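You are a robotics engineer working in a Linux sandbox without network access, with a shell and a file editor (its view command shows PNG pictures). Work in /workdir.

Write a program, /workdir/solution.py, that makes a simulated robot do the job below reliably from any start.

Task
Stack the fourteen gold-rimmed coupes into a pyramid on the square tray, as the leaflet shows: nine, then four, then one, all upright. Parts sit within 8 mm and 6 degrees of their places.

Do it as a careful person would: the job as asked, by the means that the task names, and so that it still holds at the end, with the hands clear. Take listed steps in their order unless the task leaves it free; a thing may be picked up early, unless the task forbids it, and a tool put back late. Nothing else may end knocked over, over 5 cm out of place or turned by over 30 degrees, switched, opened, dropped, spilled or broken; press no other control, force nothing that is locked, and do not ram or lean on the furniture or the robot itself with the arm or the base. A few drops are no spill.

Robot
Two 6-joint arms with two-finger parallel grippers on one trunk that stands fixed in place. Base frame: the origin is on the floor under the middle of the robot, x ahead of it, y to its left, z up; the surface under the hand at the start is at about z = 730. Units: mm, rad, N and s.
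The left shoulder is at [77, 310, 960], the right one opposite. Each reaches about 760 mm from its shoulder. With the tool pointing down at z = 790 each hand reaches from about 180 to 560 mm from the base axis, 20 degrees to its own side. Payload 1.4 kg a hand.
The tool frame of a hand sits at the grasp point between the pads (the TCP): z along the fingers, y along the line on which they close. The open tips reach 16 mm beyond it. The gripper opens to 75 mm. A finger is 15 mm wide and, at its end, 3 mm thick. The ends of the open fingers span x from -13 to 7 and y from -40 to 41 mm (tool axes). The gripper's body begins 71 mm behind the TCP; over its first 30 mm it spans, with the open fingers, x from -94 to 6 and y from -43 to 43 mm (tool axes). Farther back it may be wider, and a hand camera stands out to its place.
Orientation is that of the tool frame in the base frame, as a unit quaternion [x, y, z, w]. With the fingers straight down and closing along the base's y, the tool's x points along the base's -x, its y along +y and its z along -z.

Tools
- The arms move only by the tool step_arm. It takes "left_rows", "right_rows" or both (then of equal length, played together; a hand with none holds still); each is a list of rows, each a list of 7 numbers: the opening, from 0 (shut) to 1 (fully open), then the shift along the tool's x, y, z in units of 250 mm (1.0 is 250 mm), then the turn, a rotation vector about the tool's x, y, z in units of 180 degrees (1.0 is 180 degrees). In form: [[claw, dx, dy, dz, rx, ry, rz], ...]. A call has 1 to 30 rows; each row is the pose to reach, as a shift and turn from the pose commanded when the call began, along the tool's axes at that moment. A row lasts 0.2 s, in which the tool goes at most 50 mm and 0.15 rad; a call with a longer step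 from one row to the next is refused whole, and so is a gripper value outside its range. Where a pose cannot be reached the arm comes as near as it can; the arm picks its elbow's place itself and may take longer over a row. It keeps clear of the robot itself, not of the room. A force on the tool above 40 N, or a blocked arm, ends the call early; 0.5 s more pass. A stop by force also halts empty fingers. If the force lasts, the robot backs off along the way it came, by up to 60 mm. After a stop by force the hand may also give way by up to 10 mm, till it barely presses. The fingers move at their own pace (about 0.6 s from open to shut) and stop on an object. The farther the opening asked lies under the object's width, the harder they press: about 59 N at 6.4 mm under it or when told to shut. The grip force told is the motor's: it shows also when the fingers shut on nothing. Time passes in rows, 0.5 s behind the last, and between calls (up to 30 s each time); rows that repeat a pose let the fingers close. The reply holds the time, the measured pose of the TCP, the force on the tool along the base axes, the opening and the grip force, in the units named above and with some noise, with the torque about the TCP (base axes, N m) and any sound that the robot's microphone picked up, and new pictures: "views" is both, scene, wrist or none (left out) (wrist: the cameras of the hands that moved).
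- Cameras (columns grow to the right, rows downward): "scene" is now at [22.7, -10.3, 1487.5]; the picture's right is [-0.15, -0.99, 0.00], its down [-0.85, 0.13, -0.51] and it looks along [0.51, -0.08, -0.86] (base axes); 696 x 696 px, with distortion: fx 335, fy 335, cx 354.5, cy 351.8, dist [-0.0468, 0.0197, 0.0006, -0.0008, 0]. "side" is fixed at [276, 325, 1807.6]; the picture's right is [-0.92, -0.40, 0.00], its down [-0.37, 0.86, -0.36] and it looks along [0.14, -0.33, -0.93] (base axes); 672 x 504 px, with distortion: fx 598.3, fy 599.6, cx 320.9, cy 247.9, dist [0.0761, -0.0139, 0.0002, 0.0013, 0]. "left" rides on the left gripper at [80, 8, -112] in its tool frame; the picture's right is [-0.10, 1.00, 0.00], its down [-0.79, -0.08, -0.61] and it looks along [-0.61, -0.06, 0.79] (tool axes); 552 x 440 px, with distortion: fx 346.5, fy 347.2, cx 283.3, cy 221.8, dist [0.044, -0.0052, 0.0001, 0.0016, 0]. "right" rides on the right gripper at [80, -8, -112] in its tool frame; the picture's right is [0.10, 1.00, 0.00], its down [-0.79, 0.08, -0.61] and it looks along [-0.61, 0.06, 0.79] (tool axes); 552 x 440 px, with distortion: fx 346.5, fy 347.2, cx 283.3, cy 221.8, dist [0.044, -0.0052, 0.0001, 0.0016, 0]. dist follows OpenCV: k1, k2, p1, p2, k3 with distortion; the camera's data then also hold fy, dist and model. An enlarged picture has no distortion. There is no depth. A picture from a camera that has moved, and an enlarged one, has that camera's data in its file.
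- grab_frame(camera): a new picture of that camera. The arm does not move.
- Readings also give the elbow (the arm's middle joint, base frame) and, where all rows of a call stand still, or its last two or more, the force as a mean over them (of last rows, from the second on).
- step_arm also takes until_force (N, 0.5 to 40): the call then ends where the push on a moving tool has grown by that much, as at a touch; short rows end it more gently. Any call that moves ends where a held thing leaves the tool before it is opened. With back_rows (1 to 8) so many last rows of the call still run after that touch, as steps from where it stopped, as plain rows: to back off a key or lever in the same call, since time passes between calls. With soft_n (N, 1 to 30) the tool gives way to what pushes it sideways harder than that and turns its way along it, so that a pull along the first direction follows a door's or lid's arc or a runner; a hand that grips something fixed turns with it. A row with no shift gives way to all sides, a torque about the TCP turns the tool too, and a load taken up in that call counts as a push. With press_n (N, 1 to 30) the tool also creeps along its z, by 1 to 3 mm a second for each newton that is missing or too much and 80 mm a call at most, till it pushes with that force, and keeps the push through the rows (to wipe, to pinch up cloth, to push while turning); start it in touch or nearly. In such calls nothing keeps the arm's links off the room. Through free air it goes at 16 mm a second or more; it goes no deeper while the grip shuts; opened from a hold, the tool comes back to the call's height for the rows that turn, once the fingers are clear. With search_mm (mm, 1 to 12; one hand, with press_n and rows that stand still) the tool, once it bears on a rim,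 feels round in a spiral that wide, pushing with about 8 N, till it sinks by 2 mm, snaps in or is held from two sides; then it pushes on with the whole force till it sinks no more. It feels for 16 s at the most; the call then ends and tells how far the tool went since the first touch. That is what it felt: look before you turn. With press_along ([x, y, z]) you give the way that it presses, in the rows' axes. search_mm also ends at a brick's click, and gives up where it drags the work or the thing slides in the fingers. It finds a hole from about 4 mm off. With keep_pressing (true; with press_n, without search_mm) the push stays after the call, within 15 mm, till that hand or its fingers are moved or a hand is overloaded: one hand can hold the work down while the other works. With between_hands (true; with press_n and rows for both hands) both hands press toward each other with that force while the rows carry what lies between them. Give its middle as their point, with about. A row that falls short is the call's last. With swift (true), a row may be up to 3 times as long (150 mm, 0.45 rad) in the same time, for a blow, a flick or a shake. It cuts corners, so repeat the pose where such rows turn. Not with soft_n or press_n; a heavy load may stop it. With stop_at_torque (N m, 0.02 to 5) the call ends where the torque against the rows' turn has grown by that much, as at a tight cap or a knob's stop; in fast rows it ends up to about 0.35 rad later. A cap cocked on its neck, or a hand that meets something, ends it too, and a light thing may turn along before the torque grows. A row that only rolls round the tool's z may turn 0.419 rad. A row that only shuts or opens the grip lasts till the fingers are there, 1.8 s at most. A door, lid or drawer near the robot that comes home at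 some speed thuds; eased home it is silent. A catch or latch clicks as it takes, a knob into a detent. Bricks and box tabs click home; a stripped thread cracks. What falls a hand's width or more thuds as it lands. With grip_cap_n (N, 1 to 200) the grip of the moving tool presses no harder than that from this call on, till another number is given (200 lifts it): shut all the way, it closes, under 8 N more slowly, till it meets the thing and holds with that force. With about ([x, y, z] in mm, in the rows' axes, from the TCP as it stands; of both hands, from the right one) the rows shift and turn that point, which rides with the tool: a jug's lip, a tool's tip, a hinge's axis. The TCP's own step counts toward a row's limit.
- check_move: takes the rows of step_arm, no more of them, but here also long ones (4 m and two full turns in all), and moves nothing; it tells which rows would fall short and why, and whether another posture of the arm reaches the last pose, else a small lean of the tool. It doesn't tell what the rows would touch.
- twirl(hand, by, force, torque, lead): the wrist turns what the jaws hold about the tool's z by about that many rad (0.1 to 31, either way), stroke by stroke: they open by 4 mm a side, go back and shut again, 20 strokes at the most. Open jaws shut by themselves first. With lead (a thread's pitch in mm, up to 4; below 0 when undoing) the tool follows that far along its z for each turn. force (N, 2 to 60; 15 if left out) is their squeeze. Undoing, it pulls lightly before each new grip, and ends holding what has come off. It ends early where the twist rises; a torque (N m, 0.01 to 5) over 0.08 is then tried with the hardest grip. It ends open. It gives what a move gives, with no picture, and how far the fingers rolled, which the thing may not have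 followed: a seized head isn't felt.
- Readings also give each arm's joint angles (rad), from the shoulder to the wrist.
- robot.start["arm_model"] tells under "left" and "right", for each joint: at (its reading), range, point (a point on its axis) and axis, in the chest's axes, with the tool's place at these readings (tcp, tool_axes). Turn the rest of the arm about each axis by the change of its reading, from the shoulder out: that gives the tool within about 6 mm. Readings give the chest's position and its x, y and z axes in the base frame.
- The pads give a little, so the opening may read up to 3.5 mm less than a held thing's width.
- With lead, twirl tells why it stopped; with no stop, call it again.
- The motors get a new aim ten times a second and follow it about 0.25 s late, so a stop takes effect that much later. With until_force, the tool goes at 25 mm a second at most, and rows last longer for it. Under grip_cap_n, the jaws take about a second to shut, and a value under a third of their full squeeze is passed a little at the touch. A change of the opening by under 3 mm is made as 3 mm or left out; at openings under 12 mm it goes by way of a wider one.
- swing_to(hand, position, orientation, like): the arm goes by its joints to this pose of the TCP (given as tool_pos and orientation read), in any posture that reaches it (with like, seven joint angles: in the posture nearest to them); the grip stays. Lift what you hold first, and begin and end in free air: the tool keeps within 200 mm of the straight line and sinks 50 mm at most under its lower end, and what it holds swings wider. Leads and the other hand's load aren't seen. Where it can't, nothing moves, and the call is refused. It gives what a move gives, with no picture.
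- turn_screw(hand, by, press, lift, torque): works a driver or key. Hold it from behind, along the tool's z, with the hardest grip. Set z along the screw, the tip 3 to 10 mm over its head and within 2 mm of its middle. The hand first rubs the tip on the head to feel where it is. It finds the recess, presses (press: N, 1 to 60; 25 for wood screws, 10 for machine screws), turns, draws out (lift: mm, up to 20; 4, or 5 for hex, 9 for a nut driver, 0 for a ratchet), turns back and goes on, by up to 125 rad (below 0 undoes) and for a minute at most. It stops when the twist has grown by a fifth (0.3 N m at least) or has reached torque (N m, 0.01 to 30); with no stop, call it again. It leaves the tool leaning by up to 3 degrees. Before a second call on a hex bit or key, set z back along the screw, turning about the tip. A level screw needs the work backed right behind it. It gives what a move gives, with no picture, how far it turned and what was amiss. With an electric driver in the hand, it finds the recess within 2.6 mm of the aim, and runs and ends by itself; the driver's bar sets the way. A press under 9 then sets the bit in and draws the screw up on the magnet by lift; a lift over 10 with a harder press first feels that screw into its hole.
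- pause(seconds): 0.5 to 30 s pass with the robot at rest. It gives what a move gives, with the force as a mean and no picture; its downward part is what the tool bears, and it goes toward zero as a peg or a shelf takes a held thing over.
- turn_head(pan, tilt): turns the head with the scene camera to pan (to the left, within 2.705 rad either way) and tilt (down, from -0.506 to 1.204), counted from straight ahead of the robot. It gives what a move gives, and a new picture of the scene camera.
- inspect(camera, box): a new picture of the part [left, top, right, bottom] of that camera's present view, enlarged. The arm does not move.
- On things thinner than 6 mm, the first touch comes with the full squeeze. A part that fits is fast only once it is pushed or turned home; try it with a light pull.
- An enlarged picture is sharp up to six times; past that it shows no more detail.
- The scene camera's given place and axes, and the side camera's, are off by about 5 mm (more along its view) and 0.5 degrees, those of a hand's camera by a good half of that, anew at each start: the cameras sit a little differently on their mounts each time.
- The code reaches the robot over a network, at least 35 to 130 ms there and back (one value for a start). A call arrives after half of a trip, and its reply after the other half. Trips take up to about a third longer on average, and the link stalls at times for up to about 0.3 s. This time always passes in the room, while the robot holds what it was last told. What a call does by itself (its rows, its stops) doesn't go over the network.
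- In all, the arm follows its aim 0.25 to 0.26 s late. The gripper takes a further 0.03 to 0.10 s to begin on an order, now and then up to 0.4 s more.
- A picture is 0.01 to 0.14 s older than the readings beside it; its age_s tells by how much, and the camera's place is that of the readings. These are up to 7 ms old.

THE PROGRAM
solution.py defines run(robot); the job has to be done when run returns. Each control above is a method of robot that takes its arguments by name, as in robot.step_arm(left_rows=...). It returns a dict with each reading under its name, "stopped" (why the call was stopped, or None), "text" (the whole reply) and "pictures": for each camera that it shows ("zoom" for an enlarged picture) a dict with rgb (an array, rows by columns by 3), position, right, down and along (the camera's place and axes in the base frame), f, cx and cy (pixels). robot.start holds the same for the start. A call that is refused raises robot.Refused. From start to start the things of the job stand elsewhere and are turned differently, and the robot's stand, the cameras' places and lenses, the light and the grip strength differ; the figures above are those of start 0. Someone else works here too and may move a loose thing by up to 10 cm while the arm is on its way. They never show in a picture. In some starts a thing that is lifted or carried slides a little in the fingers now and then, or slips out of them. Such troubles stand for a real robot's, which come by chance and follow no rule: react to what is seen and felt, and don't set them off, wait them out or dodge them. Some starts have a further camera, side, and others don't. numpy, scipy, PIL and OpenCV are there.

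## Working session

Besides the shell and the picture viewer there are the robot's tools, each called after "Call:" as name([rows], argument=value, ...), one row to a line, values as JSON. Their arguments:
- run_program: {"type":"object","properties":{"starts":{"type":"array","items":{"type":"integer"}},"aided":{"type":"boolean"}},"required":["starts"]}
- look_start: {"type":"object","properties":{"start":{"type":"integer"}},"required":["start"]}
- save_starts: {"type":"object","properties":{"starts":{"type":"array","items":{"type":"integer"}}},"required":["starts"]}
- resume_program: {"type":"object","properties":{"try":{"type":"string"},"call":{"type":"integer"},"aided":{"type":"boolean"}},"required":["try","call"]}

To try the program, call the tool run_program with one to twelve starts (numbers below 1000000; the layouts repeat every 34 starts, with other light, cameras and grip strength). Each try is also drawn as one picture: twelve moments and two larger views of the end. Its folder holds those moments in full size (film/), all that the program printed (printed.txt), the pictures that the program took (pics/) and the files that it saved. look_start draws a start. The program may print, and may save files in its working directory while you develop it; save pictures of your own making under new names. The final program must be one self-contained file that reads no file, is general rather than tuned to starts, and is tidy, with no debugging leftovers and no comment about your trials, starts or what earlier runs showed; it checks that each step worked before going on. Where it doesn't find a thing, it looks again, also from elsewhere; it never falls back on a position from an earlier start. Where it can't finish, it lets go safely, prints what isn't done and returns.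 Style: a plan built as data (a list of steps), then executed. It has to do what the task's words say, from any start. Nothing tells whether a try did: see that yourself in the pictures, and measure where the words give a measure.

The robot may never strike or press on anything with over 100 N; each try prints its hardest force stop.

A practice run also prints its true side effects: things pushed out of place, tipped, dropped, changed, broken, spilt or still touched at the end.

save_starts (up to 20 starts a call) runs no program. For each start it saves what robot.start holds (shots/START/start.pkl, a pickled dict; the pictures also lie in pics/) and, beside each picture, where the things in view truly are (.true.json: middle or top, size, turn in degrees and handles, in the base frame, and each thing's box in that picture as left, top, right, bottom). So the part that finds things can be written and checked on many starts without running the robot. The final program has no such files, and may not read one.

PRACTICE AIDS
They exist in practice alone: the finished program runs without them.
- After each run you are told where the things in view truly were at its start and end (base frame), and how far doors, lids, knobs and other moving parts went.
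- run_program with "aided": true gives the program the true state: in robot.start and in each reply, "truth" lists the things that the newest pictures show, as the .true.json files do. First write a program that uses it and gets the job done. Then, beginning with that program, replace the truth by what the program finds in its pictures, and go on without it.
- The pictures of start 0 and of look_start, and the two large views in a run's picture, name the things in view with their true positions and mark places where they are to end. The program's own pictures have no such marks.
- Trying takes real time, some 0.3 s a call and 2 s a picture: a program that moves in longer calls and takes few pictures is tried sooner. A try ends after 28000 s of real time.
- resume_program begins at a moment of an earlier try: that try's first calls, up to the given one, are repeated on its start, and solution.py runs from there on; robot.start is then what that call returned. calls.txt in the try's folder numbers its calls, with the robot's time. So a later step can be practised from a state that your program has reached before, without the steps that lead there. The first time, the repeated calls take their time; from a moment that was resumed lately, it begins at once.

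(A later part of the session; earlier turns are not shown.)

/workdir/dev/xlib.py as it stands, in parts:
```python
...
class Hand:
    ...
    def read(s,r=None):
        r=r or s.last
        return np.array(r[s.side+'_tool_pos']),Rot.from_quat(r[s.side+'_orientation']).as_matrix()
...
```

View /workdir/dev/a.png

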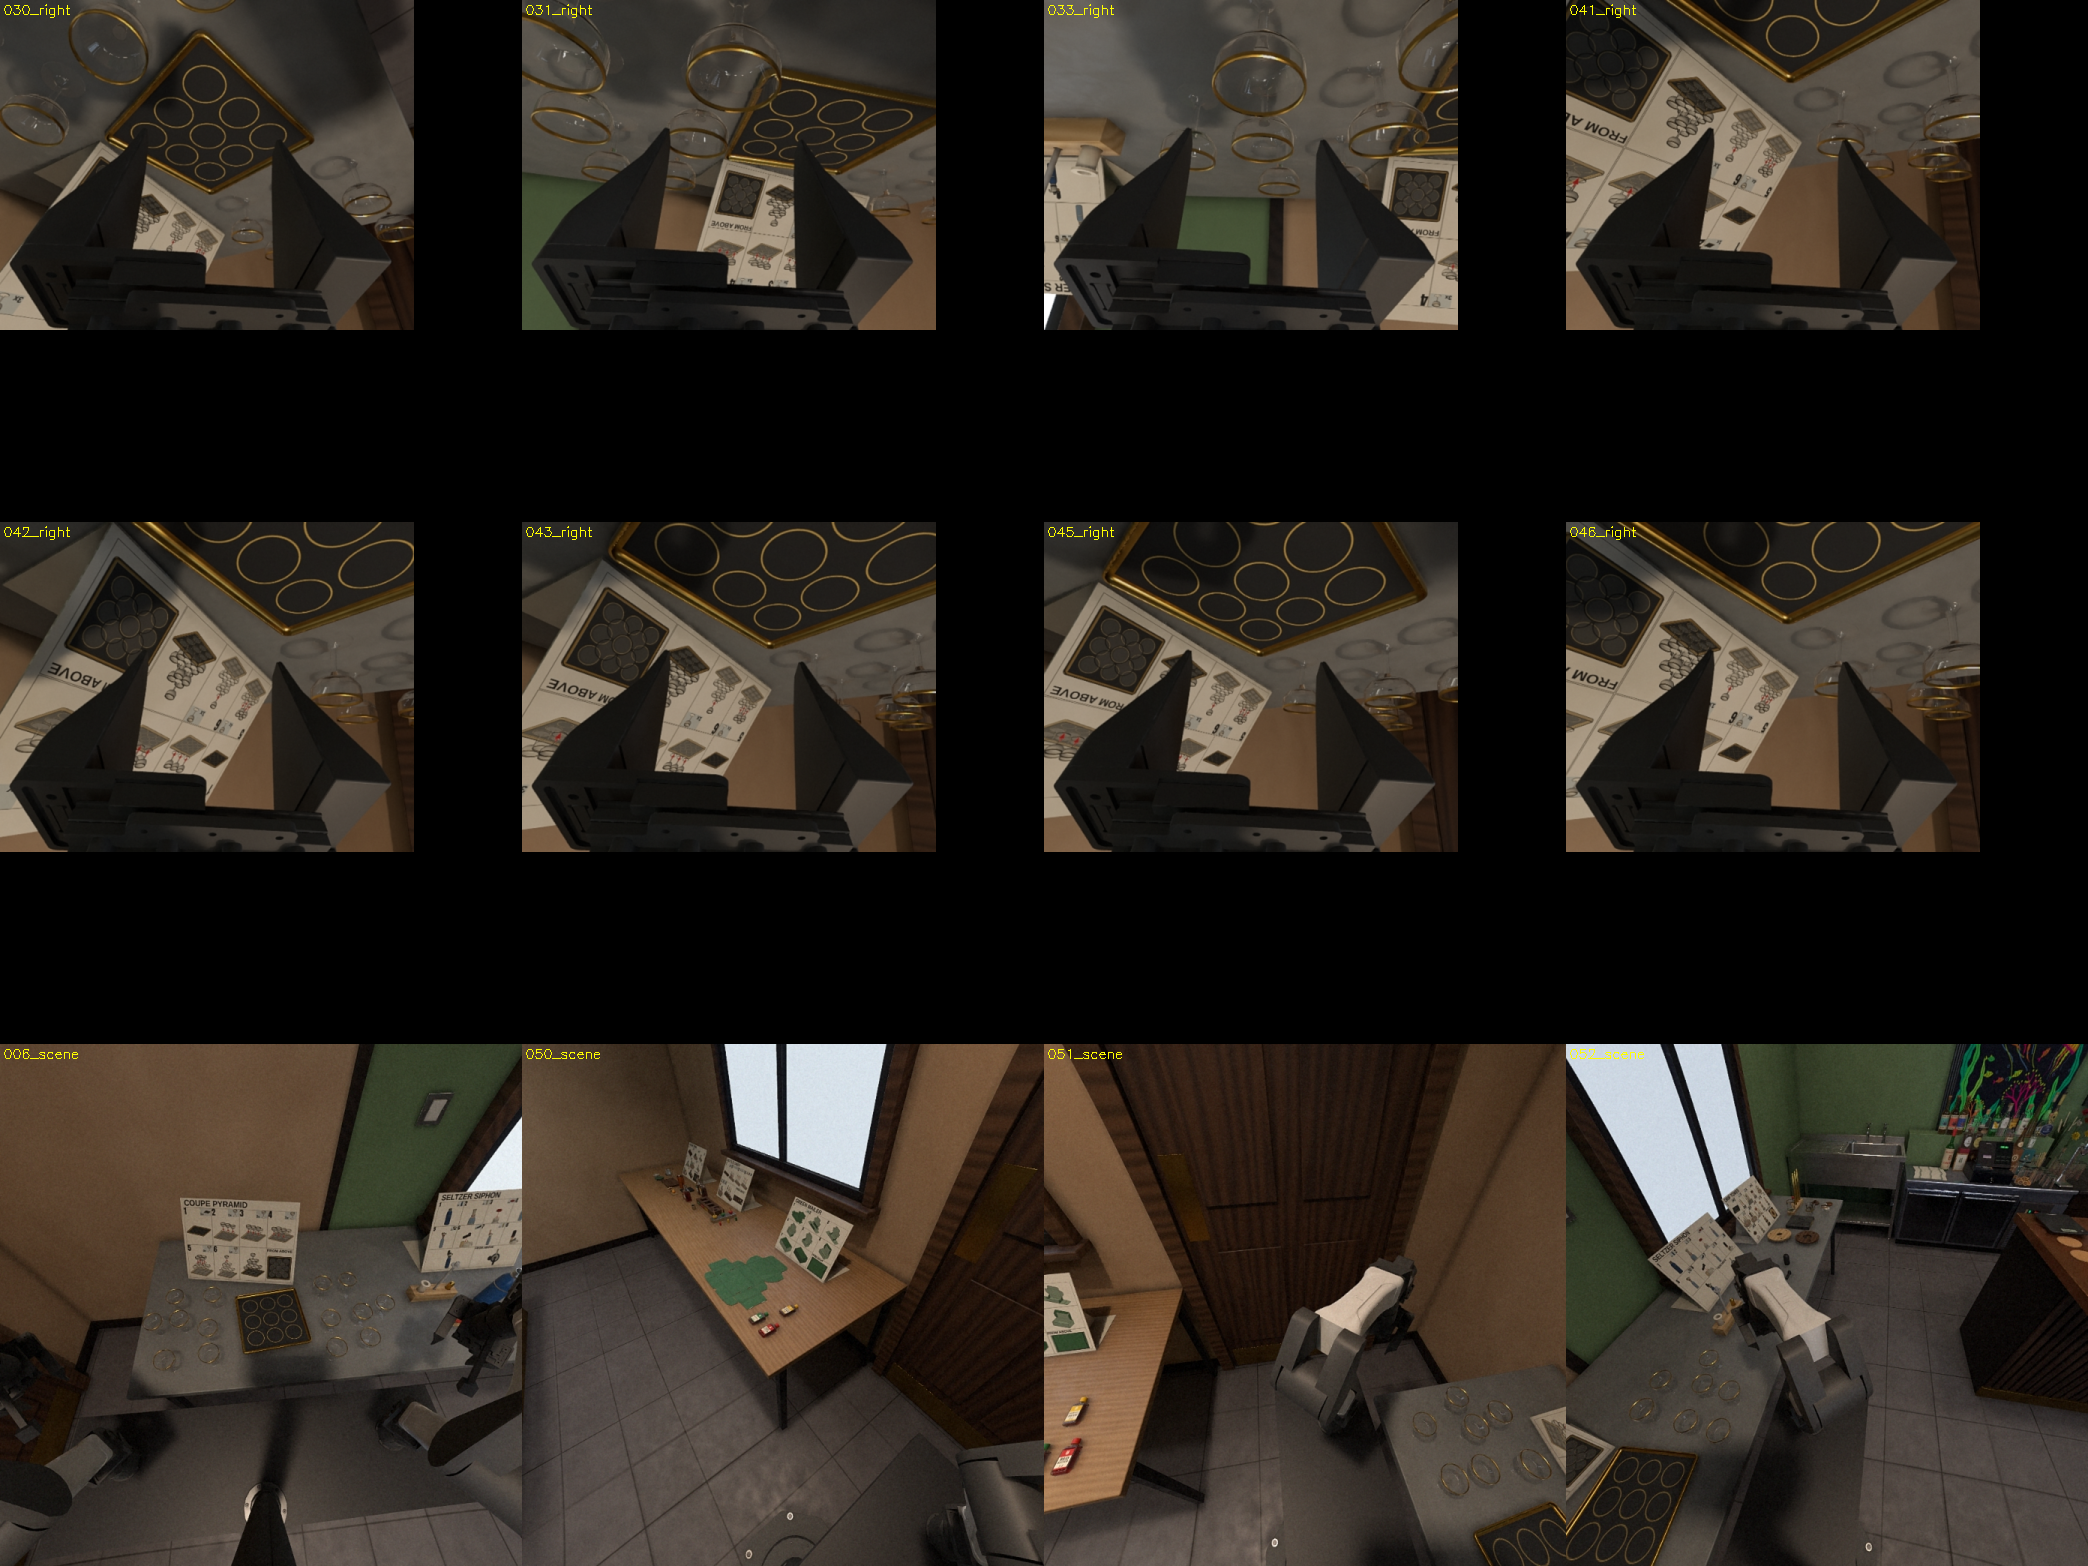

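```bash
cd /workdir; cat > dev/vis.py <<'E'
import cv2
import numpy as np
from scipy.spatial.transform import Rotation

PITCH = 66.0
HEIGHT = 88.0
RIM = (30.2, 1.6, 3.0)
RING = (27.4, 2.0, 0.0)
UP = np.array([0.0, 0.0, 1.0])

def turn(vector):
    return cv2.Rodrigues(np.asarray(vector, float))[0]
def turn_vector(matrix):
    return Rotation.from_matrix(matrix).as_rotvec()
def pose(position, axes=None):
    T = np.eye(4); T[:3, 3] = position
    if axes is not None: T[:3, :3] = axes
    return T
def apply(T, points):
    return points @ T[:3, :3].T + T[:3, 3]
def nudged(T, x):
    return pose(T[:3, 3] + x[:3], turn(x[3:6]) @ T[:3, :3])
def offset(T, T0):
    return np.r_[T[:3, 3] - T0[:3, 3], turn_vector(T[:3, :3] @ T0[:3, :3].T)]
inv = np.linalg.inv

def band(kind, centre=(0, 0, 0), count=48):
    radius, width, height = kind
    a = np.arange(count) * 2 * np.pi / count
    out = np.c_[np.cos(a), np.sin(a), np.zeros(count)]
    middle = np.asarray(centre) + radius * out
    return np.stack([middle, middle + np.cross(UP, out), middle + width * out, middle + height * UP], axis=1)

class View:
    def __init__(self, picture):
        axes = np.column_stack([picture[k] for k in ("right", "down", "along")])
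        self.pose = pose(picture["position"], Rotation.from_matrix(axes).as_matrix())
        self.focal = np.array([picture["f"], picture.get("fy", picture["f"])])
        self.centre = np.array([picture["cx"], picture["cy"]])
        self.dist = picture.get("dist")
        self.rgb = picture["rgb"]
        rgb = cv2.GaussianBlur(picture["rgb"].astype(np.float32), (0, 0), 0.6)
        self.size = np.array(rgb.shape[1::-1])
        warm = (rgb[..., 0] + rgb[..., 1]) / 2
        self.gold = cv2.GaussianBlur((warm - rgb[..., 2]) / (warm + rgb[..., 2] + 60), (0, 0), 0.7)
        self.slope = np.dstack([cv2.Sobel(self.gold, -1, *d, scale=1 / 8) for d in ((1, 0), (0, 1))])
    def pixels(self, local):
        depth = np.maximum(local[..., 2], 1.0)
        x = np.clip(local[..., 0] / depth, -1.6, 1.6); y = np.clip(local[..., 1] / depth, -1.6, 1.6)
        if self.dist is not None:
            k1, k2, p1, p2, k3 = self.dist
            r = x * x + y * y; k = 1 + r * (k1 + r * (k2 + r * k3))
            x, y = x * k + 2 * p1 * x * y + p2 * (r + 2 * x * x), y * k + p1 * (r + 2 * y * y) + 2 * p2 * x * y
        return np.stack([x, y], axis=-1) * self.focal + self.centre
    def local(self, points):
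        return apply(inv(self.pose), points)
    def inside(self, pixels, margin=3):
        return np.all((pixels > margin) & (pixels < self.size - 1 - margin), axis=-1)
    def outline(self, local):
        px = self.pixels(local)
        along = px[:, 1] - px[:, 0]
        along /= np.linalg.norm(along, axis=1, keepdims=True) + 1e-9
        normal = np.c_[along[:, 1], -along[:, 0]]
        width = np.linalg.norm(np.einsum("nij,nj->ni", px[:, 2:] - px[:, :1], normal), axis=1)
        return px[:, 0], normal, np.maximum(width, 2.8)
    def sample(self, image, pixels):
        return cv2.remap(image, pixels.astype(np.float32), None, cv2.INTER_LINEAR)
    def flanks(self, spots, normal, width):
        half = (normal * width[:, None] / 2)[:, None]
        return [sign * np.einsum("nkj,nj->nk", self.sample(self.slope, spots - sign * half), normal) for sign in (1, -1)]
    def trace(self, local, reach):
        px, normal, width = self.outline(local)
        t = np.arange(-reach - 0.5, reach + 0.6, 0.5)
        rise, fall = self.flanks(px[:, None] + t[None, :, None] * normal[:, None], normal, width)
        both, weakest = rise + fall, np.minimum(rise, fall)
        before, here, after = both[:, :-2], both[:, 1:-1], both[:, 2:]
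        peak = (here >= before) & (here > after) & (weakest[:, 1:-1] > EDGE)
        k = np.argmax(peak * np.minimum(here, 8 * EDGE) * np.exp(-0.5 * (t[1:-1] / reach) ** 2), axis=1)
        n = np.arange(len(px))
        a, b, c = before[n, k], here[n, k], after[n, k]
        shift = t[k + 1] + 0.25 * (c - a) / np.maximum(2 * b - a - c, 1e-9)
        seen = self.inside(px)
        found = peak[n, k] & seen
        return px + np.where(found, shift, 0)[:, None] * normal, normal, found, seen
    def best_shifts(self, local, reach, step=1.5):
        px, normal, width = self.outline(local)
        g = np.arange(-reach, reach + 0.1, step)
        shifts = np.stack(np.meshgrid(g, g), axis=-1).reshape(-1, 2)
        rise, fall = self.flanks(px[:, None] + shifts, normal, width)
        hit = np.clip(np.minimum(rise, fall) / EDGE - 0.5, 0, 1).astype(np.float32)
        hit = cv2.dilate(hit.reshape(-1, len(g)), np.ones((3, 3)))
        score = hit.reshape(len(px), -1).sum(axis=0)
        return shifts[np.argmax(score)], score.max()
    def fit(self, model, spread, reaches=(6, 4, 2, 1.5), start=None, noise=0.5):
        spread = np.asarray(spread, float)
        x = np.zeros(len(spread)) if start is None else np.array(start, float)
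        for reach in reaches:
            local = model(x)
            goal, normal, found, seen = self.trace(local, reach)
            px = self.pixels(local[:, 0])
            J = np.stack([np.sum((self.pixels(model(x + 1e-3 * d)[:, 0]) - px) * normal, axis=1) / 1e-3 for d in np.diag(spread)], axis=1)
            miss = np.sum((goal - px) * normal, axis=1)
            step = np.zeros(len(x))
            for scale in np.geomspace(reach, max(reach / 4, 0.5), 5):
                w = found / (1 + ((miss - J @ step) / scale) ** 2) ** 2 / noise ** 2
                info = J.T @ (w[:, None] * J) + np.eye(len(x))
                step = np.linalg.solve(info, J.T @ (w * miss) - x / spread)
            x = x + step * spread
        self.res = miss - J @ step
        return x, found & (np.abs(self.res) < 1.0), seen, inv(info) * np.outer(spread, spread)
    def plan(self, z, low, high, cell):
        xs, ys = np.arange(low[0], high[0], cell), np.arange(low[1], high[1], cell)
        grid = np.stack([*np.meshgrid(xs, ys, indexing="ij"), np.full((len(xs), len(ys)), float(z))], axis=-1)
        size = int(self.focal[0] / 200) * 2 + 5
        thin = cv2.morphologyEx(self.gold, cv2.MORPH_TOPHAT, cv2.getStructuringElement(cv2.MORPH_ELLIPSE, (size, size)))
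        return self.sample(thin, self.pixels(self.local(grid))), grid
EDGE = 0.008
def ring_response(image, radius, cell, soft=1.5):
    n = int((radius + 12) / cell)
    d = np.hypot(*np.mgrid[-n:n + 1, -n:n + 1]) * cell - radius
    core, flank = np.exp(-0.5 * (d / soft) ** 2), np.exp(-0.5 * ((np.abs(d) - 6) / soft) ** 2)
    return cv2.filter2D(image, -1, (core / core.sum() - flank / flank.sum()).astype(np.float32), borderType=cv2.BORDER_CONSTANT)
GRID = np.array([[i, j, 0.0] for i in (1, 0, -1) for j in (1, 0, -1)]) * PITCH
RINGS = np.concatenate([band(RING, c) for c in GRID])
def rough_tray(view):
    best = (0,)
    for z in (734,):
        thin, grid = view.plan(z, (100, -500), (850, 500), 2.0)
        rings = ring_response(np.minimum(thin, 0.1), RING[0], 2.0)
        for yaw in np.radians(np.arange(-45, 45, 1.5)):
            steps = np.rint(GRID @ turn(yaw * UP).T / 2.0).astype(int)
            score = sum(np.roll(rings, (-i, -j), axis=(0, 1)) for i, j, _ in steps) / 9
            k = np.unravel_index(np.argmax(score), score.shape)
            if score[k] > best[0]: best = (score[k], pose(grid[k], turn(yaw * UP)))
    return best
def draw(view, local, hit=None, im=None, s=1):
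    im = cv2.resize(view.rgb[..., ::-1], None, fx=s, fy=s, interpolation=cv2.INTER_CUBIC) if im is None else im
    for i, p in enumerate(view.pixels(local[:, 0])):
        cv2.circle(im, tuple(np.rint(((p + .5) * s - .5) * 8).astype(int)), 8, (0, 255, 0) if hit is None or hit[i] else (0, 0, 255), -1, cv2.LINE_AA, 3)
    return im
E
cat > dev/t1.py <<'E'
import pickle,sys,time
sys.path.insert(0,'dev')
from vis import *
np.set_printoptions(precision=2,suppress=True,linewidth=200)
for s in [0,2,5,7]:
    o=pickle.load(open(f'runs/005_start{s}/out.pkl','rb'))
    v=View(o['scene']['pictures']['scene']);t=time.time()
    sc,T=rough_tray(v)
    tr=o['scene']['truth'];tray=tr[0];P=np.array([t['centre'] for t in tr if 'coupe' in t['name']])
    z=View(o['zooms'][0]['pictures']['zoom'])
    x,hit,seen,cov=z.fit(lambda x:z.local(apply(nudged(T,x),RINGS)),[10,10,20,.03,.03,.05],(10,6,3,2,1.5))
    T=nudged(T,x)
    print(s,sc,time.time()-t,tray['centre'],tray['yaw'],T[:3,3],np.degrees(turn_vector(T[:3,:3])),hit.mean(),z.res[hit].std(),np.sqrt(np.diag(cov))*[1,1,1,57,57,57])
    # frame from tray
    yaw=turn_vector(T[:3,:3])[2]
    Tt=pose([*tray['centre'][:2],734],turn(UP*yaw));W=Tt@inv(T)
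    E=[]
    for zi in o['zooms'][1:]:
        z=View(zi['pictures']['zoom']);z.pose=W@z.pose
        for p in P:
            c=np.array([p[0],p[1],816.5])
            if not z.inside(z.pixels(z.local(c)),50): continue
            sh,_=z.best_shifts(z.local(band(RIM,c)),15)
            st=z.pose[:3,:2]@sh*z.local(c)[2]/z.focal[0]
            x,hit,seen,cov=z.fit(lambda x:z.local(band(RIM,c+x,96)),[10,10,10],(4,3,2,1.5),st)
            x2,hit,seen,cov=z.fit(lambda x:z.local(band((RIM[0]+x[2],*RIM[1:]),c+[x[0],x[1],0],96)),[10,10,10],(6,4,3,2,1.5),[*(x-(c-z.pose[:3,3])*x[2]/(c-z.pose[:3,3])[2])[:2],0])
            E.append([*c[:2],*x,*x2,hit.mean(),z.res[hit].std()])
    print(np.array(E))
E
python3 dev/t1.py
```

```text
0 0.02236291 0.12097978591918945 [465.0, -46.0, 737.0] -88.0 [454.18 -44.32 730.07] [0.15 0.43 2.61] 0.9953703703703703 0.22469449766649396 [0.15 0.02 0.27 0.06 0.05 0.02]
[[ 293.    128.     -0.65   -0.47   -1.57   -1.26   -0.78   -0.07    1.      0.22]
 [ 396.    140.     -0.7     0.03   -1.73   -1.63   -0.35   -0.08    1.      0.3 ]
 [ 497.    139.     -1.19    1.2    -1.64   -2.32    0.84   -0.08    1.      0.26]
 [ 354.    275.     -1.36    0.09   -1.95   -2.29   -0.73   -0.09    1.      0.2 ]
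 [ 440.    227.     -1.39    0.07   -1.92   -2.55   -0.6    -0.09    1.      0.27]
 [ 577.    242.     -1.49    1.77   -1.82   -2.96    1.09   -0.08    0.95    0.27]
 [ 484.    340.     -2.51    0.46   -1.3    -3.38   -0.21   -0.06    0.96    0.34]
 [ 312.   -219.      1.47   -0.43   -1.07    1.03   -0.1    -0.05    1.      0.22]
 [ 401.   -242.      1.01    0.28   -0.71    0.62    0.53   -0.03    1.      0.27]
 [ 501.   -244.      1.45    1.24   -1.04    0.72    1.6    -0.05    0.98    0.22]
 [ 336.   -338.      1.88   -0.51   -1.13    1.36    0.04   -0.05    1.      0.21]
 [ 441.   -345.      2.11    0.26   -1.      1.5     0.76   -0.05    1.      0.25]
 [ 642.   -258.      1.62    1.51   -1.42    0.34    2.03   -0.06    0.98    0.26]
 [ 392.   -483.      3.43    0.65   -0.76    3.02    1.18   -0.03    0.99    0.29]]
2 0.03334191 0.0963907241821289 [380.0, -24.0, 737.0] -98.0 [382.46 -18.56 735.64] [ 0.36 -0.36 -7.56] 1.0 0.19144232887215087 [0.1  0.02 0.21 0.05 0.05 0.02]
[[ 260.    159.      0.05    0.35   -1.49   -0.47   -0.02   -0.07    0.97    0.21]
 [ 404.    190.     -0.11    0.4    -1.75   -1.09   -0.12   -0.08    0.99    0.31]
 [ 501.    181.      0.49    0.33   -2.06   -0.95   -0.25   -0.09    0.96    0.29]
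 [ 300.    316.      0.61   -0.04   -1.81   -0.12   -0.91   -0.08    0.98    0.23]
 [ 395.    278.      0.43    0.68   -2.09   -0.7    -0.2    -0.09    1.      0.27]
 [ 502.    295.      0.24    0.24   -1.86   -1.06   -0.59   -0.08    0.95    0.3 ]
 [ 463.    398.      0.01    0.32   -2.09   -1.33   -0.93   -0.09    0.89    0.29]
 [ 280.   -215.     -0.13    0.57   -0.57   -0.34    0.75   -0.03    0.98    0.22]
 [ 387.   -208.      0.12   -0.1    -1.1    -0.46    0.22   -0.05    1.      0.25]
 [ 474.   -219.      0.42    0.47   -1.38   -0.49    0.9    -0.06    0.98    0.26]
 [ 294.   -335.      0.35    0.8    -0.76    0.05    1.17   -0.03    0.98    0.2 ]
 [ 376.   -304.      0.9     0.55   -1.1     0.34    1.02   -0.05    1.      0.27]
 [ 491.   -318.      0.27    0.51   -1.08   -0.47    1.01   -0.05    0.95    0.25]
 [ 431.   -424.      0.96   -0.21   -1.34    0.16    0.61   -0.06    0.95    0.22]]
5 0.01767898 0.09833312034606934 [470.0, -67.0, 737.0] -84.0 [461.11 -69.55 736.29] [-0.13  0.9   5.19] 0.8287037037037037 0.4186749267266244 [0.18 0.04 0.32 0.07 0.07 0.03]
[[ 324.    135.      0.72    0.91   -2.5    -0.41    0.38   -0.11    0.99    0.31]
 [ 409.    140.      0.35    0.5    -0.97   -0.21    0.28   -0.05    1.      0.3 ]
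 [ 537.    129.      0.57    0.17   -0.68    0.04    0.03   -0.03    0.97    0.3 ]
 [ 314.    264.      1.58    1.23   -1.9     0.75    0.46   -0.09    1.      0.27]
 [ 451.    234.      0.97   -0.02   -0.69    0.52   -0.27   -0.03    1.      0.29]
 [ 542.    257.      0.57   -0.41   -0.29    0.34   -0.52   -0.01    0.93    0.29]
 [ 448.    319.      0.89   -0.13   -0.98    0.26   -0.61   -0.05    0.98    0.32]
 [ 306.   -247.     -1.48    1.5    -2.23   -2.42    2.3    -0.1     1.      0.26]
 [ 407.   -253.     -1.63    1.48   -1.76   -2.65    2.12   -0.08    1.      0.25]
 [ 552.   -259.     -1.94   -0.     -1.41   -3.05    0.53   -0.06    0.96    0.28]
 [ 329.   -358.     -1.86    1.23   -2.47   -2.99    2.53   -0.11    1.      0.25]
 [ 422.   -364.     -2.28    0.75   -2.     -3.47    1.82   -0.09    0.97    0.29]
 [ 559.   -352.     -1.82    0.5    -1.76   -3.23    1.4    -0.08    0.94    0.24]
 [ 450.   -451.     -2.84    0.47   -1.79   -3.98    1.66   -0.08    0.95    0.26]]
7 0.018118417 0.08527779579162598 [491.0, -64.0, 737.0] -84.0 [500.41 -61.5  732.22] [0.36 0.01 6.05] 0.75 0.43830671688535106 [0.22 0.04 0.36 0.08 0.08 0.03]
[[ 382.    127.      0.34    0.13   -3.01   -1.29   -0.46   -0.14    0.98    0.34]
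 [ 474.    120.      0.19   -0.51   -2.23   -1.32   -0.92   -0.1     1.      0.32]
 [ 560.    124.     -0.03   -0.24   -2.     -1.64   -0.62   -0.09    0.95    0.29]
 [ 360.    255.     -0.08   -0.23   -3.69   -1.95   -1.64   -0.17    1.      0.22]
 [ 484.    231.     -0.17   -0.11   -2.65   -2.     -1.03   -0.12    0.98    0.32]
 [ 628.    225.     -0.58    0.61   -1.92   -2.32   -0.04   -0.09    0.93    0.26]
 [ 554.    338.     -0.43   -0.     -2.89   -2.72   -1.46   -0.13    0.91    0.31]
 [ 382.   -258.      0.06    0.96   -0.38   -0.15    1.11   -0.02    1.      0.32]
 [ 480.   -262.     -0.62    1.2     0.26   -0.44    1.1     0.01    0.99    0.32]
 [ 596.   -247.     -0.37    0.3     0.05   -0.33    0.29    0.      0.96    0.27]
 [ 349.   -385.      0.25    0.97    0.07    0.28    0.93    0.      1.      0.26]
 [ 484.   -356.      0.3     0.31    0.32    0.52    0.14    0.01    0.95    0.25]
 [ 589.   -391.      0.28    0.68    0.73    0.9     0.26    0.03    0.97    0.28]
 [ 440.   -483.      0.52    1.03    0.51    0.85    0.66    0.02    0.96    0.28]]
```

```bash
cd /workdir; cat > dev/t2.py <<'E'
import pickle,sys,time
sys.path.insert(0,'dev')
from vis import *
o=pickle.load(open(f'runs/005_start5/out.pkl','rb'))
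ims=[]
for k in (0,1):
    v=View(o['zooms'][k]['pictures']['zoom'])
    ims.append(np.hstack([v.rgb[150:550,100:600,::-1],cv2.cvtColor(np.clip(v.gold*600+30,0,255).astype('u1'),cv2.COLOR_GRAY2BGR)[150:550,100:600]]))
cv2.imwrite('dev/a.png',np.vstack(ims))
for s in range(34):
    st=pickle.load(open(f'shots/{s}/start.pkl','rb'))
    print(s,[(k,int(p['f']),round(float(np.median(np.abs(View(p).slope)))*1483,1),int(p['rgb'].mean())) for k,p in st['pictures'].items() if k!='side'])
E
python3 dev/t2.py
```

```text
0 [('scene', 335, 0.8, 69), ('right', 346, 1.9, 68), ('left', 346, 1.0, 59)]
1 [('scene', 312, 1.3, 80), ('right', 346, 1.1, 64), ('left', 346, 0.9, 63)]
2 [('scene', 376, 1.9, 63), ('right', 346, 1.7, 64), ('left', 346, 2.1, 57)]
3 [('scene', 316, 1.2, 88), ('right', 346, 2.2, 73), ('left', 346, 1.4, 65)]
4 [('scene', 273, 1.8, 68), ('right', 346, 1.9, 70), ('left', 346, 1.2, 52)]
5 [('scene', 324, 2.6, 64), ('right', 346, 1.1, 63), ('left', 346, 1.8, 72)]
6 [('scene', 318, 2.2, 70), ('right', 346, 1.5, 64), ('left', 346, 0.9, 64)]
7 [('scene', 330, 2.2, 77), ('right', 346, 0.9, 80), ('left', 346, 1.5, 64)]
8 [('scene', 275, 0.9, 68), ('right', 346, 1.2, 66), ('left', 346, 2.0, 56)]
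9 [('scene', 310, 2.0, 67), ('right', 346, 2.3, 58), ('left', 346, 2.3, 63)]
10 [('scene', 291, 1.1, 67), ('right', 346, 0.8, 68), ('left', 346, 1.6, 54)]
11 [('scene', 333, 1.6, 68), ('right', 346, 1.6, 76), ('left', 346, 1.5, 73)]
12 [('scene', 363, 0.9, 72), ('right', 346, 1.1, 62), ('left', 346, 1.0, 58)]
13 [('scene', 306, 1.1, 63), ('right', 346, 2.9, 42), ('left', 346, 0.9, 63)]
14 [('scene', 349, 1.2, 67), ('right', 346, 2.0, 64), ('left', 346, 2.1, 54)]
15 [('scene', 310, 1.7, 66), ('right', 346, 1.0, 56), ('left', 346, 2.2, 59)]
16 [('scene', 333, 0.9, 69), ('right', 346, 2.5, 65), ('left', 346, 2.2, 61)]
17 [('scene', 279, 1.8, 64), ('right', 346, 1.0, 71), ('left', 346, 1.3, 71)]
18 [('scene', 370, 1.7, 75), ('right', 346, 0.9, 79), ('left', 346, 2.3, 64)]
19 [('scene', 273, 0.9, 77), ('right', 346, 1.0, 69), ('left', 346, 1.6, 61)]
20 [('scene', 345, 1.6, 70), ('right', 346, 0.9, 83), ('left', 346, 1.5, 69)]
21 [('scene', 324, 1.2, 63), ('right', 346, 1.6, 64), ('left', 346, 2.2, 55)]
22 [('scene', 281, 1.8, 59), ('right', 346, 1.6, 67), ('left', 346, 1.1, 55)]
23 [('scene', 291, 1.5, 66), ('right', 346, 1.2, 72), ('left', 346, 2.1, 58)]
24 [('scene', 335, 2.2, 63), ('right', 346, 0.9, 73), ('left', 346, 1.2, 59)]
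25 [('scene', 285, 0.9, 65), ('right', 346, 2.0, 74), ('left', 346, 1.6, 46)]
26 [('scene', 277, 1.3, 73), ('right', 346, 1.4, 61), ('left', 346, 1.0, 65)]
27 [('scene', 333, 1.8, 68), ('right', 346, 2.2, 50), ('left', 346, 2.9, 54)]
28 [('scene', 273, 1.3, 65), ('right', 346, 2.2, 63), ('left', 346, 1.4, 60)]
29 [('scene', 366, 0.9, 69), ('right', 346, 1.1, 57), ('left', 346, 2.1, 64)]
30 [('scene', 287, 0.9, 77), ('right', 346, 1.7, 56), ('left', 346, 1.0, 63)]
31 [('scene', 371, 1.5, 81), ('right', 346, 1.9, 79), ('left', 346, 1.2, 83)]
32 [('scene', 275, 1.0, 58), ('right', 346, 1.7, 65), ('left', 346, 2.5, 60)]
33 [('scene', 380, 1.6, 84), ('right', 346, 1.1, 69), ('left', 346, 1.2, 59)]
```

View /workdir/dev/a.png

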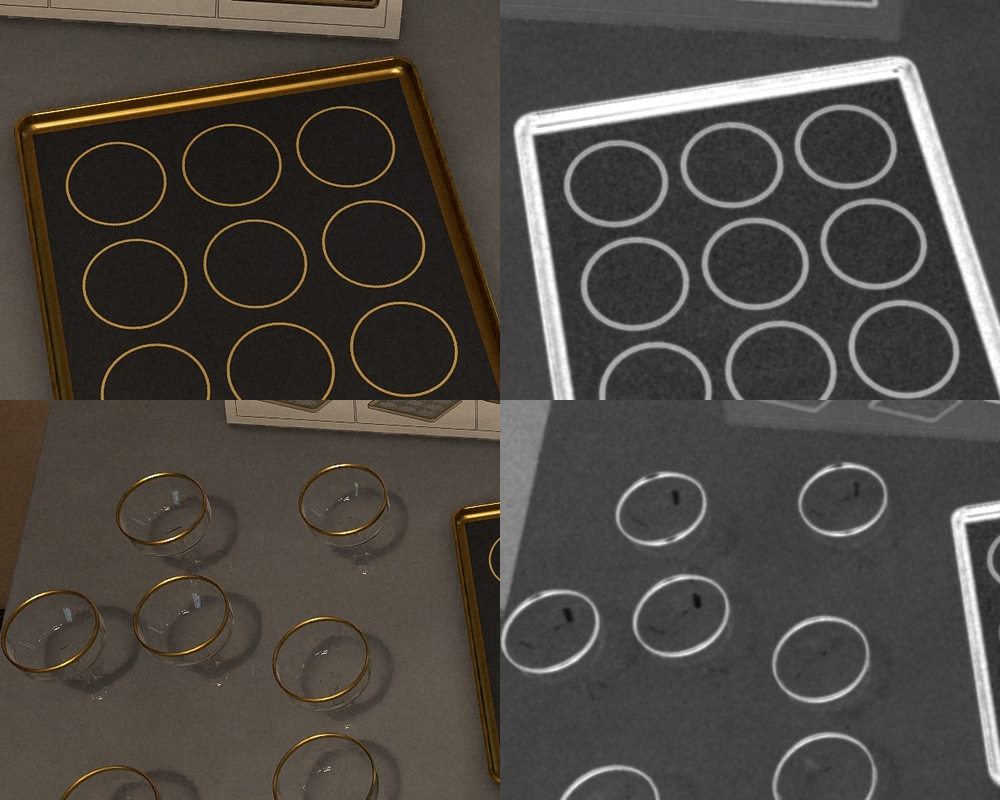

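```bash
cd /workdir; python3 - <<'E'
s=open('dev/vis.py').read()
a=s.index("    def trace(");b=s.index("    def best_shifts")
s=s[:a]+'''    def trace(self, local, reach):
        px, normal, width = self.outline(local)
        t = np.arange(-reach - 3, reach + 3.1, 0.5)
        rise, fall = self.flanks(px[:, None] + t[None, :, None] * normal[:, None], normal, width)
        weakest = np.minimum(rise, fall) * (np.abs(t) <= reach)
        k = np.argmax(np.sqrt(np.maximum(weakest - EDGE, 0)) * np.exp(-0.5 * (t / reach) ** 2), axis=1)
        seen = self.inside(px)
        found = (weakest[np.arange(len(px)), k] > EDGE) & seen
        shift = 0
        for flank in (rise, fall):
            at = t[k]
            for _ in range(4):
                w = np.maximum(flank, 0) ** 2 * np.exp(-0.5 * ((t - at[:, None]) / 1.2) ** 2) + 1e-12
                at = w @ t / w.sum(axis=1)
            shift = shift + at / 2
        return px + np.where(found, shift, 0)[:, None] * normal, normal, found, seen
'''+s[b:]
s=s.replace("np.maximum(width, 2.8)","np.hypot(width, 2.6)")
open('dev/vis.py','w').write(s)
E
python3 dev/t1.py | grep -v '^ \[' | cut -c1-200
cat > dev/t3.py <<'E'
import pickle,sys,time
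sys.path.insert(0,'dev')
from vis import *
np.set_printoptions(precision=2,suppress=True,linewidth=200)
def wide(v,pts,guess):
    thin=cv2.morphologyEx(v.gold,cv2.MORPH_TOPHAT,np.ones((7,7)))
    D=cv2.distanceTransform((thin<0.06).astype('u1'),cv2.DIST_L2,3);S=np.exp(-.5*(D/2.5)**2)
    S=S-cv2.GaussianBlur(S,(0,0),8)
    S=cv2.copyMakeBorder(S,70,70,70,70,cv2.BORDER_CONSTANT)
    H=[]
    for roll in np.radians(np.arange(-10,10.1,2)):
        for dz in (-20,-10,0,10,20):
            G=guess@pose([0,0,dz],turn([0,0,roll]))
            px=v.pixels(apply(inv(G),pts[:,0]));px=np.rint(px[v.inside(px)]).astype(int)
            sc=sum(S[y:y+141:2,x:x+141:2] for x,y in px)
            k=np.unravel_index(sc.argmax(),sc.shape);dy,dx=np.array(k)*2-70
            H.append((sc.max(),G,np.array([dx,dy]),px))
    best=None
    for sc,G,sh,_ in sorted(H,key=lambda h:-h[0])[:5]:
        px=v.pixels(apply(inv(G),pts[:,0]));m=px[v.inside(px)].mean(0)
        a=np.r_[(m-v.centre)/v.focal,1];b=np.r_[(m+sh-v.centre)/v.focal,1]
        G=G@pose([0,0,0],turn(np.cross(b/np.linalg.norm(b),a/np.linalg.norm(a))))
        r=v.fit(lambda x:apply(inv(nudged(guess,x)),pts),[15,15,15,.1,.1,.1],(10,8,6,4,2,1.5),offset(G,guess))
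        if best is None or r[1].sum()>best[1].sum(): best=r
    return best
ALL={}
for s in [0,2,5,7]:
    o=pickle.load(open(f'runs/005_start{s}/out.pkl','rb'))
    v=View(o['scene']['pictures']['scene'])
    sc,T=rough_tray(v)
    tr=o['scene']['truth'];tray=tr[0];P=np.array([t['centre'] for t in tr if 'coupe' in t['name']])
    z=View(o['zooms'][0]['pictures']['zoom'])
    x,hit,seen,cov=z.fit(lambda x:z.local(apply(nudged(T,x),RINGS)),[10,10,20,.03,.03,.05],(10,6,3,2,1.5))
    T=nudged(T,x);yaw=turn_vector(T[:3,:3])[2]
    Tt=pose([*tray['centre'][:2],735],turn(UP*yaw));W=Tt@inv(T)
    C=[]
    for zi in o['zooms'][1:]:
        z=View(zi['pictures']['zoom']);z.pose=W@z.pose
        for p in P:
            c=np.array([p[0],p[1],816.5])
            if not z.inside(z.pixels(z.local(c)),50): continue
            x,hit,seen,cov=z.fit(lambda x:z.local(band(RIM,c+x,96)),[10,10,10],(10,6,4,3,2,1.5))
            C.append(c+x)
    print(s,'rim z',np.array(C)[:,2])
    pts=np.concatenate([apply(Tt,RINGS)]+[band(RIM,c) for c in C])
    ims=[]
    for side,p,R,r in o['wrist']:
        v=View(r['pictures'][side])
        tool=pose(r[side+'_tool_pos'],Rotation.from_quat(r[side+'_orientation']).as_matrix())
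        l=v.local(pts[:,0]);near=(l[:,2]>30)&(np.linalg.norm(l,axis=1)<450)
        if v.inside(v.pixels(l[near])).sum()<30: continue
        x,hit,seen,cov=wide(v,pts[near],v.pose)
        true=nudged(v.pose,x)@inv(v.pose)@tool
        e=offset(true,tool)
        q=np.array(r[side+'_joint angles'])[[0,1,3,4,5,6]]
        if s in(0,5): print(side[0],p.round(),'e',e[:3].round(1),'tool rot',np.degrees(tool[:3,:3].T@e[3:]),hit.sum(),seen.sum(),v.res[hit].std().round(2))
        ALL.setdefault((s,side),[]).append((q,tool,true,cov,hit.sum(),seen.sum(),v.pose,p,R))
        ims.append(draw(v,apply(inv(nudged(v.pose,x)),pts[near]),hit))
    if s==5: cv2.imwrite('dev/a.png',np.vstack([np.hstack([i[:300] for i in ims[k:k+3]]) for k in (0,3,6)]))
pickle.dump(ALL,open('dev/all.pkl','wb'))
E
python3 dev/t3.py
```

```text
0 0.02236291 0.10989975929260254 [465.0, -46.0, 737.0] -88.0 [454.15 -44.32 730.17] [0.12 0.39 2.61] 1.0 0.10709708193836531 [0.14 0.02 0.25 0.05 0.05 0.02]
[[ 293.    128.     -0.55   -0.55   -1.19   -1.01   -0.79   -0.05    1.      0.09]
2 0.03334191 0.12083601951599121 [380.0, -24.0, 737.0] -98.0 [382.45 -18.56 735.66] [ 0.34 -0.37 -7.57] 1.0 0.13296696651266307 [0.1  0.02 0.21 0.05 0.05 0.02]
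[[ 260.    159.     -0.05    0.19   -0.98   -0.38   -0.05   -0.04    1.      0.12]
5 0.01767898 0.10155820846557617 [470.0, -67.0, 737.0] -84.0 [461.17 -69.56 736.15] [-0.07  0.67  5.21] 1.0 0.1164164337245257 [0.15 0.03 0.26 0.05 0.05 0.02]
[[ 324.    135.      0.91    0.89   -1.54    0.22    0.56   -0.07    1.      0.13]
7 0.018118417 0.10286569595336914 [491.0, -64.0, 737.0] -84.0 [500.55 -61.59 732.08] [ 0.15 -0.25  5.99] 1.0 0.1099096116155666 [0.16 0.03 0.26 0.05 0.05 0.02]
[[ 382.    127.      0.67   -0.09   -1.55   -0.16   -0.4    -0.07    1.      0.11]
0 rim z [816.3  815.88 815.43 815.84 815.7  815.3  816.26 816.6  816.41 815.79 816.49 815.94 815.71 816.21]
l [335.  84. 930.] e [ 1.2 -0.9 -3.5] tool rot [-1.81 -1.11 -1.17] 467 485 0.15
l [285. 134. 870.] e [ 0.8 -1.6 -1.4] tool rot [-1.43 -1.23 -0.83] 406 456 0.26
l [344. 276. 870.] e [-0.6  0.9 -0.6] tool rot [-1.19 -1.38 -0.97] 252 339 0.32
l [387. 144. 870.] e [ 0.8  1.  -0.8] tool rot [-1.46 -1.25 -1.14] 538 572 0.24
l [430. 229. 870.] e [-0.   0.9 -0.4] tool rot [-1.1  -1.29 -0.99] 269 312 0.37
l [474. 339. 870.] e [-1.4  1.  -0.5] tool rot [-1.34 -1.42 -1.09] 99 110 0.23
l [488. 142. 870.] e [ 0.4  1.2 -1.2] tool rot [-1.36 -1.12 -1.1 ] 258 265 0.2
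l [567. 243. 870.] e [-0.4  0.7 -1. ] tool rot [-1.3  -1.41 -0.86] 53 55 0.28
l [465. -46. 900.] e [ 1.5 -1.5 -2.5] tool rot [-1.84 -0.68 -0.9 ] 235 246 0.22
l [525.  20. 870.] e [-0.1 -1.9 -1.2] tool rot [-1.95 -0.36 -0.69] 219 240 0.18
l [465.  20. 870.] e [ 0.8 -1.  -1.7] tool rot [-1.8  -0.54 -0.76] 346 370 0.16
l [405.  20. 870.] e [ 1.2 -1.1 -1.7] tool rot [-1.78 -0.78 -0.77] 434 470 0.17
l [465. -46. 870.] e [ 2.  -1.  -2.1] tool rot [-1.78 -0.64 -0.82] 267 303 0.19
l [ 465.  -46. 1000.] e [ 1.1 -1.9 -1.2] tool rot [-1.79 -0.35 -0.72] 110 110 0.19
r [ 335. -176.  930.] e [-0.2 -5.7  5.4] tool rot [ 0.99  0.89 -5.27] 481 513 0.17
r [ 302. -222.  870.] e [-4.4 -3.1  2.5] tool rot [ 0.78  0.56 -5.67] 469 549 0.26
r [ 326. -337.  870.] e [-6.3  3.2  2.6] tool rot [ 0.46  0.58 -5.36] 273 344 0.29
r [ 383. -478.  870.] e [-5.6  9.1  1.5] tool rot [ 0.16  0.57 -5.12] 66 67 0.22
r [ 391. -244.  870.] e [-5.4 -2.4  3.1] tool rot [ 0.85  0.57 -5.31] 503 528 0.21
r [ 431. -344.  870.] e [-6.4  3.4  2.7] tool rot [ 0.48  0.68 -5.33] 157 189 0.3
r [ 491. -245.  870.] e [-5.6 -1.6  2.8] tool rot [ 0.71  0.63 -5.28] 189 190 0.16
r [465. -46. 900.] e [-2.4 -4.9  0.6] tool rot [ 1.27  1.16 -5.53] 225 263 0.26
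r [ 525. -112.  870.] e [-2.7 -3.8  1.4] tool rot [ 0.75  1.3  -5.33] 242 252 0.25
r [ 465. -112.  870.] e [-2.3 -6.6  1. ] tool rot [ 0.82  1.22 -5.12] 382 430 0.22
r [ 405. -112.  870.] e [-1.8 -6.9  1.3] tool rot [ 0.95  1.12 -5.38] 442 502 0.24
r [465. -46. 870.] e [-1.4 -7.   0.4] tool rot [ 1.23  1.2  -5.38] 272 326 0.25
r [ 465.  -46. 1000.] e [-1.9 -6.1 -0.8] tool rot [ 1.11  1.27 -5.42] 111 113 0.25
2 rim z [816.52 815.81 815.68 816.23 815.83 815.31 814.92 816.92 816.46 815.52 816.78 816.74 815.62 815.82]
5 rim z [815.95 816.07 815.6  815.86 816.02 815.67 815.38 816.6  816.02 815.26 816.34 815.63 815.58 815.91]
l [340.  63. 930.] e [ 5.   8.2 -4. ] tool rot [-1.49  1.99  2.6 ] 433 474 0.14
l [304. 265. 870.] e [ 1.3  3.8 -5.3] tool rot [-0.6   1.66  2.65] 287 379 0.36
l [316. 140. 870.] e [ 4.8  8.3 -5.2] tool rot [-1.11  1.73  2.71] 374 460 0.31
l [400. 144. 870.] e [ 2.5  5.3 -5. ] tool rot [-0.83  1.8   2.82] 503 546 0.23
l [438. 319. 870.] e [ 0.1  1.6 -5. ] tool rot [-0.57  1.94  2.3 ] 156 175 0.3
l [441. 236. 870.] e [ 1.4  4.1 -5.1] tool rot [-0.62  1.87  2.44] 226 286 0.34
l [528. 132. 870.] e [ 2.7  5.6 -5.7] tool rot [-0.8   2.02  2.5 ] 179 182 0.26
l [532. 258. 870.] e [ 0.7  1.7 -6. ] tool rot [-0.84  1.78  2.5 ] 88 93 0.29
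l [470. -67. 900.] e [ 5.8  6.8 -8.8] tool rot [-1.32  2.47  2.72] 221 270 0.23
l [530.  -1. 870.] e [ 3.7  5.4 -7.6] tool rot [-0.78  2.46  2.57] 223 258 0.23
l [470.  -1. 870.] e [ 4.3  6.8 -8. ] tool rot [-0.92  2.43  2.51] 384 422 0.19
l [410.  -1. 870.] e [ 5.2  7.6 -7.6] tool rot [-1.1   2.29  2.78] 465 493 0.22
l [470. -67. 870.] e [ 6.   7.4 -8.3] tool rot [-1.17  2.49  2.79] 281 334 0.22
l [ 470.  -67. 1000.] e [ 4.9  4.7 -8.2] tool rot [-1.02  2.68  2.93] 106 108 0.2
r [ 340. -197.  930.] e [-3.5 -0.4  5.1] tool rot [ 0.48 -0.93 -0.31] 448 462 0.2
r [ 296. -249.  870.] e [-6.1  2.3  4.6] tool rot [-0.04 -1.   -0.51] 505 577 0.27
r [ 319. -356.  870.] e [-6.5  3.1  4.6] tool rot [-0.18 -0.89 -0.36] 269 345 0.31
r [ 397. -254.  870.] e [-6.1  0.1  4.4] tool rot [ 0.06 -0.91 -0.21] 475 496 0.21
r [ 412. -362.  870.] e [-6.5  2.9  4.3] tool rot [ 0.01 -0.76 -0.46] 196 215 0.29
r [ 441. -447.  870.] e [-6.8  3.1  3.7] tool rot [-0.2  -0.87 -0.46] 113 118 0.22
r [ 542. -260.  870.] e [-6.8 -1.   3.9] tool rot [-0.24 -0.99 -0.46] 118 120 0.26
r [ 549. -351.  870.] e [-6.8  1.8  3. ] tool rot [ 0.04 -1.06 -0.39] 80 86 0.25
r [470. -67. 900.] e [-3.1 -1.8  3.4] tool rot [ 0.55 -0.58 -0.54] 202 221 0.23
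r [ 530. -133.  870.] e [-4.7 -0.9  4.1] tool rot [ 0.66 -0.47 -0.72] 218 224 0.2
r [ 470. -133.  870.] e [-4.3 -2.5  4.1] tool rot [ 0.74 -0.67 -0.62] 325 379 0.17
r [ 410. -133.  870.] e [-4.3 -1.3  4.3] tool rot [ 0.79 -0.69 -0.63] 435 459 0.2
r [470. -67. 870.] e [-3.9 -1.9  3.5] tool rot [ 0.73 -0.76 -0.55] 230 277 3.75
r [ 470.  -67. 1000.] e [-4.3 -0.6  3.7] tool rot [ 0.38 -0.49 -0.79] 96 102 0.24
7 rim z [815.94 816.13 814.78 816.08 815.36 815.01 815.5  815.94 815.56 814.66 815.73 815.6  815.75 815.79]
```

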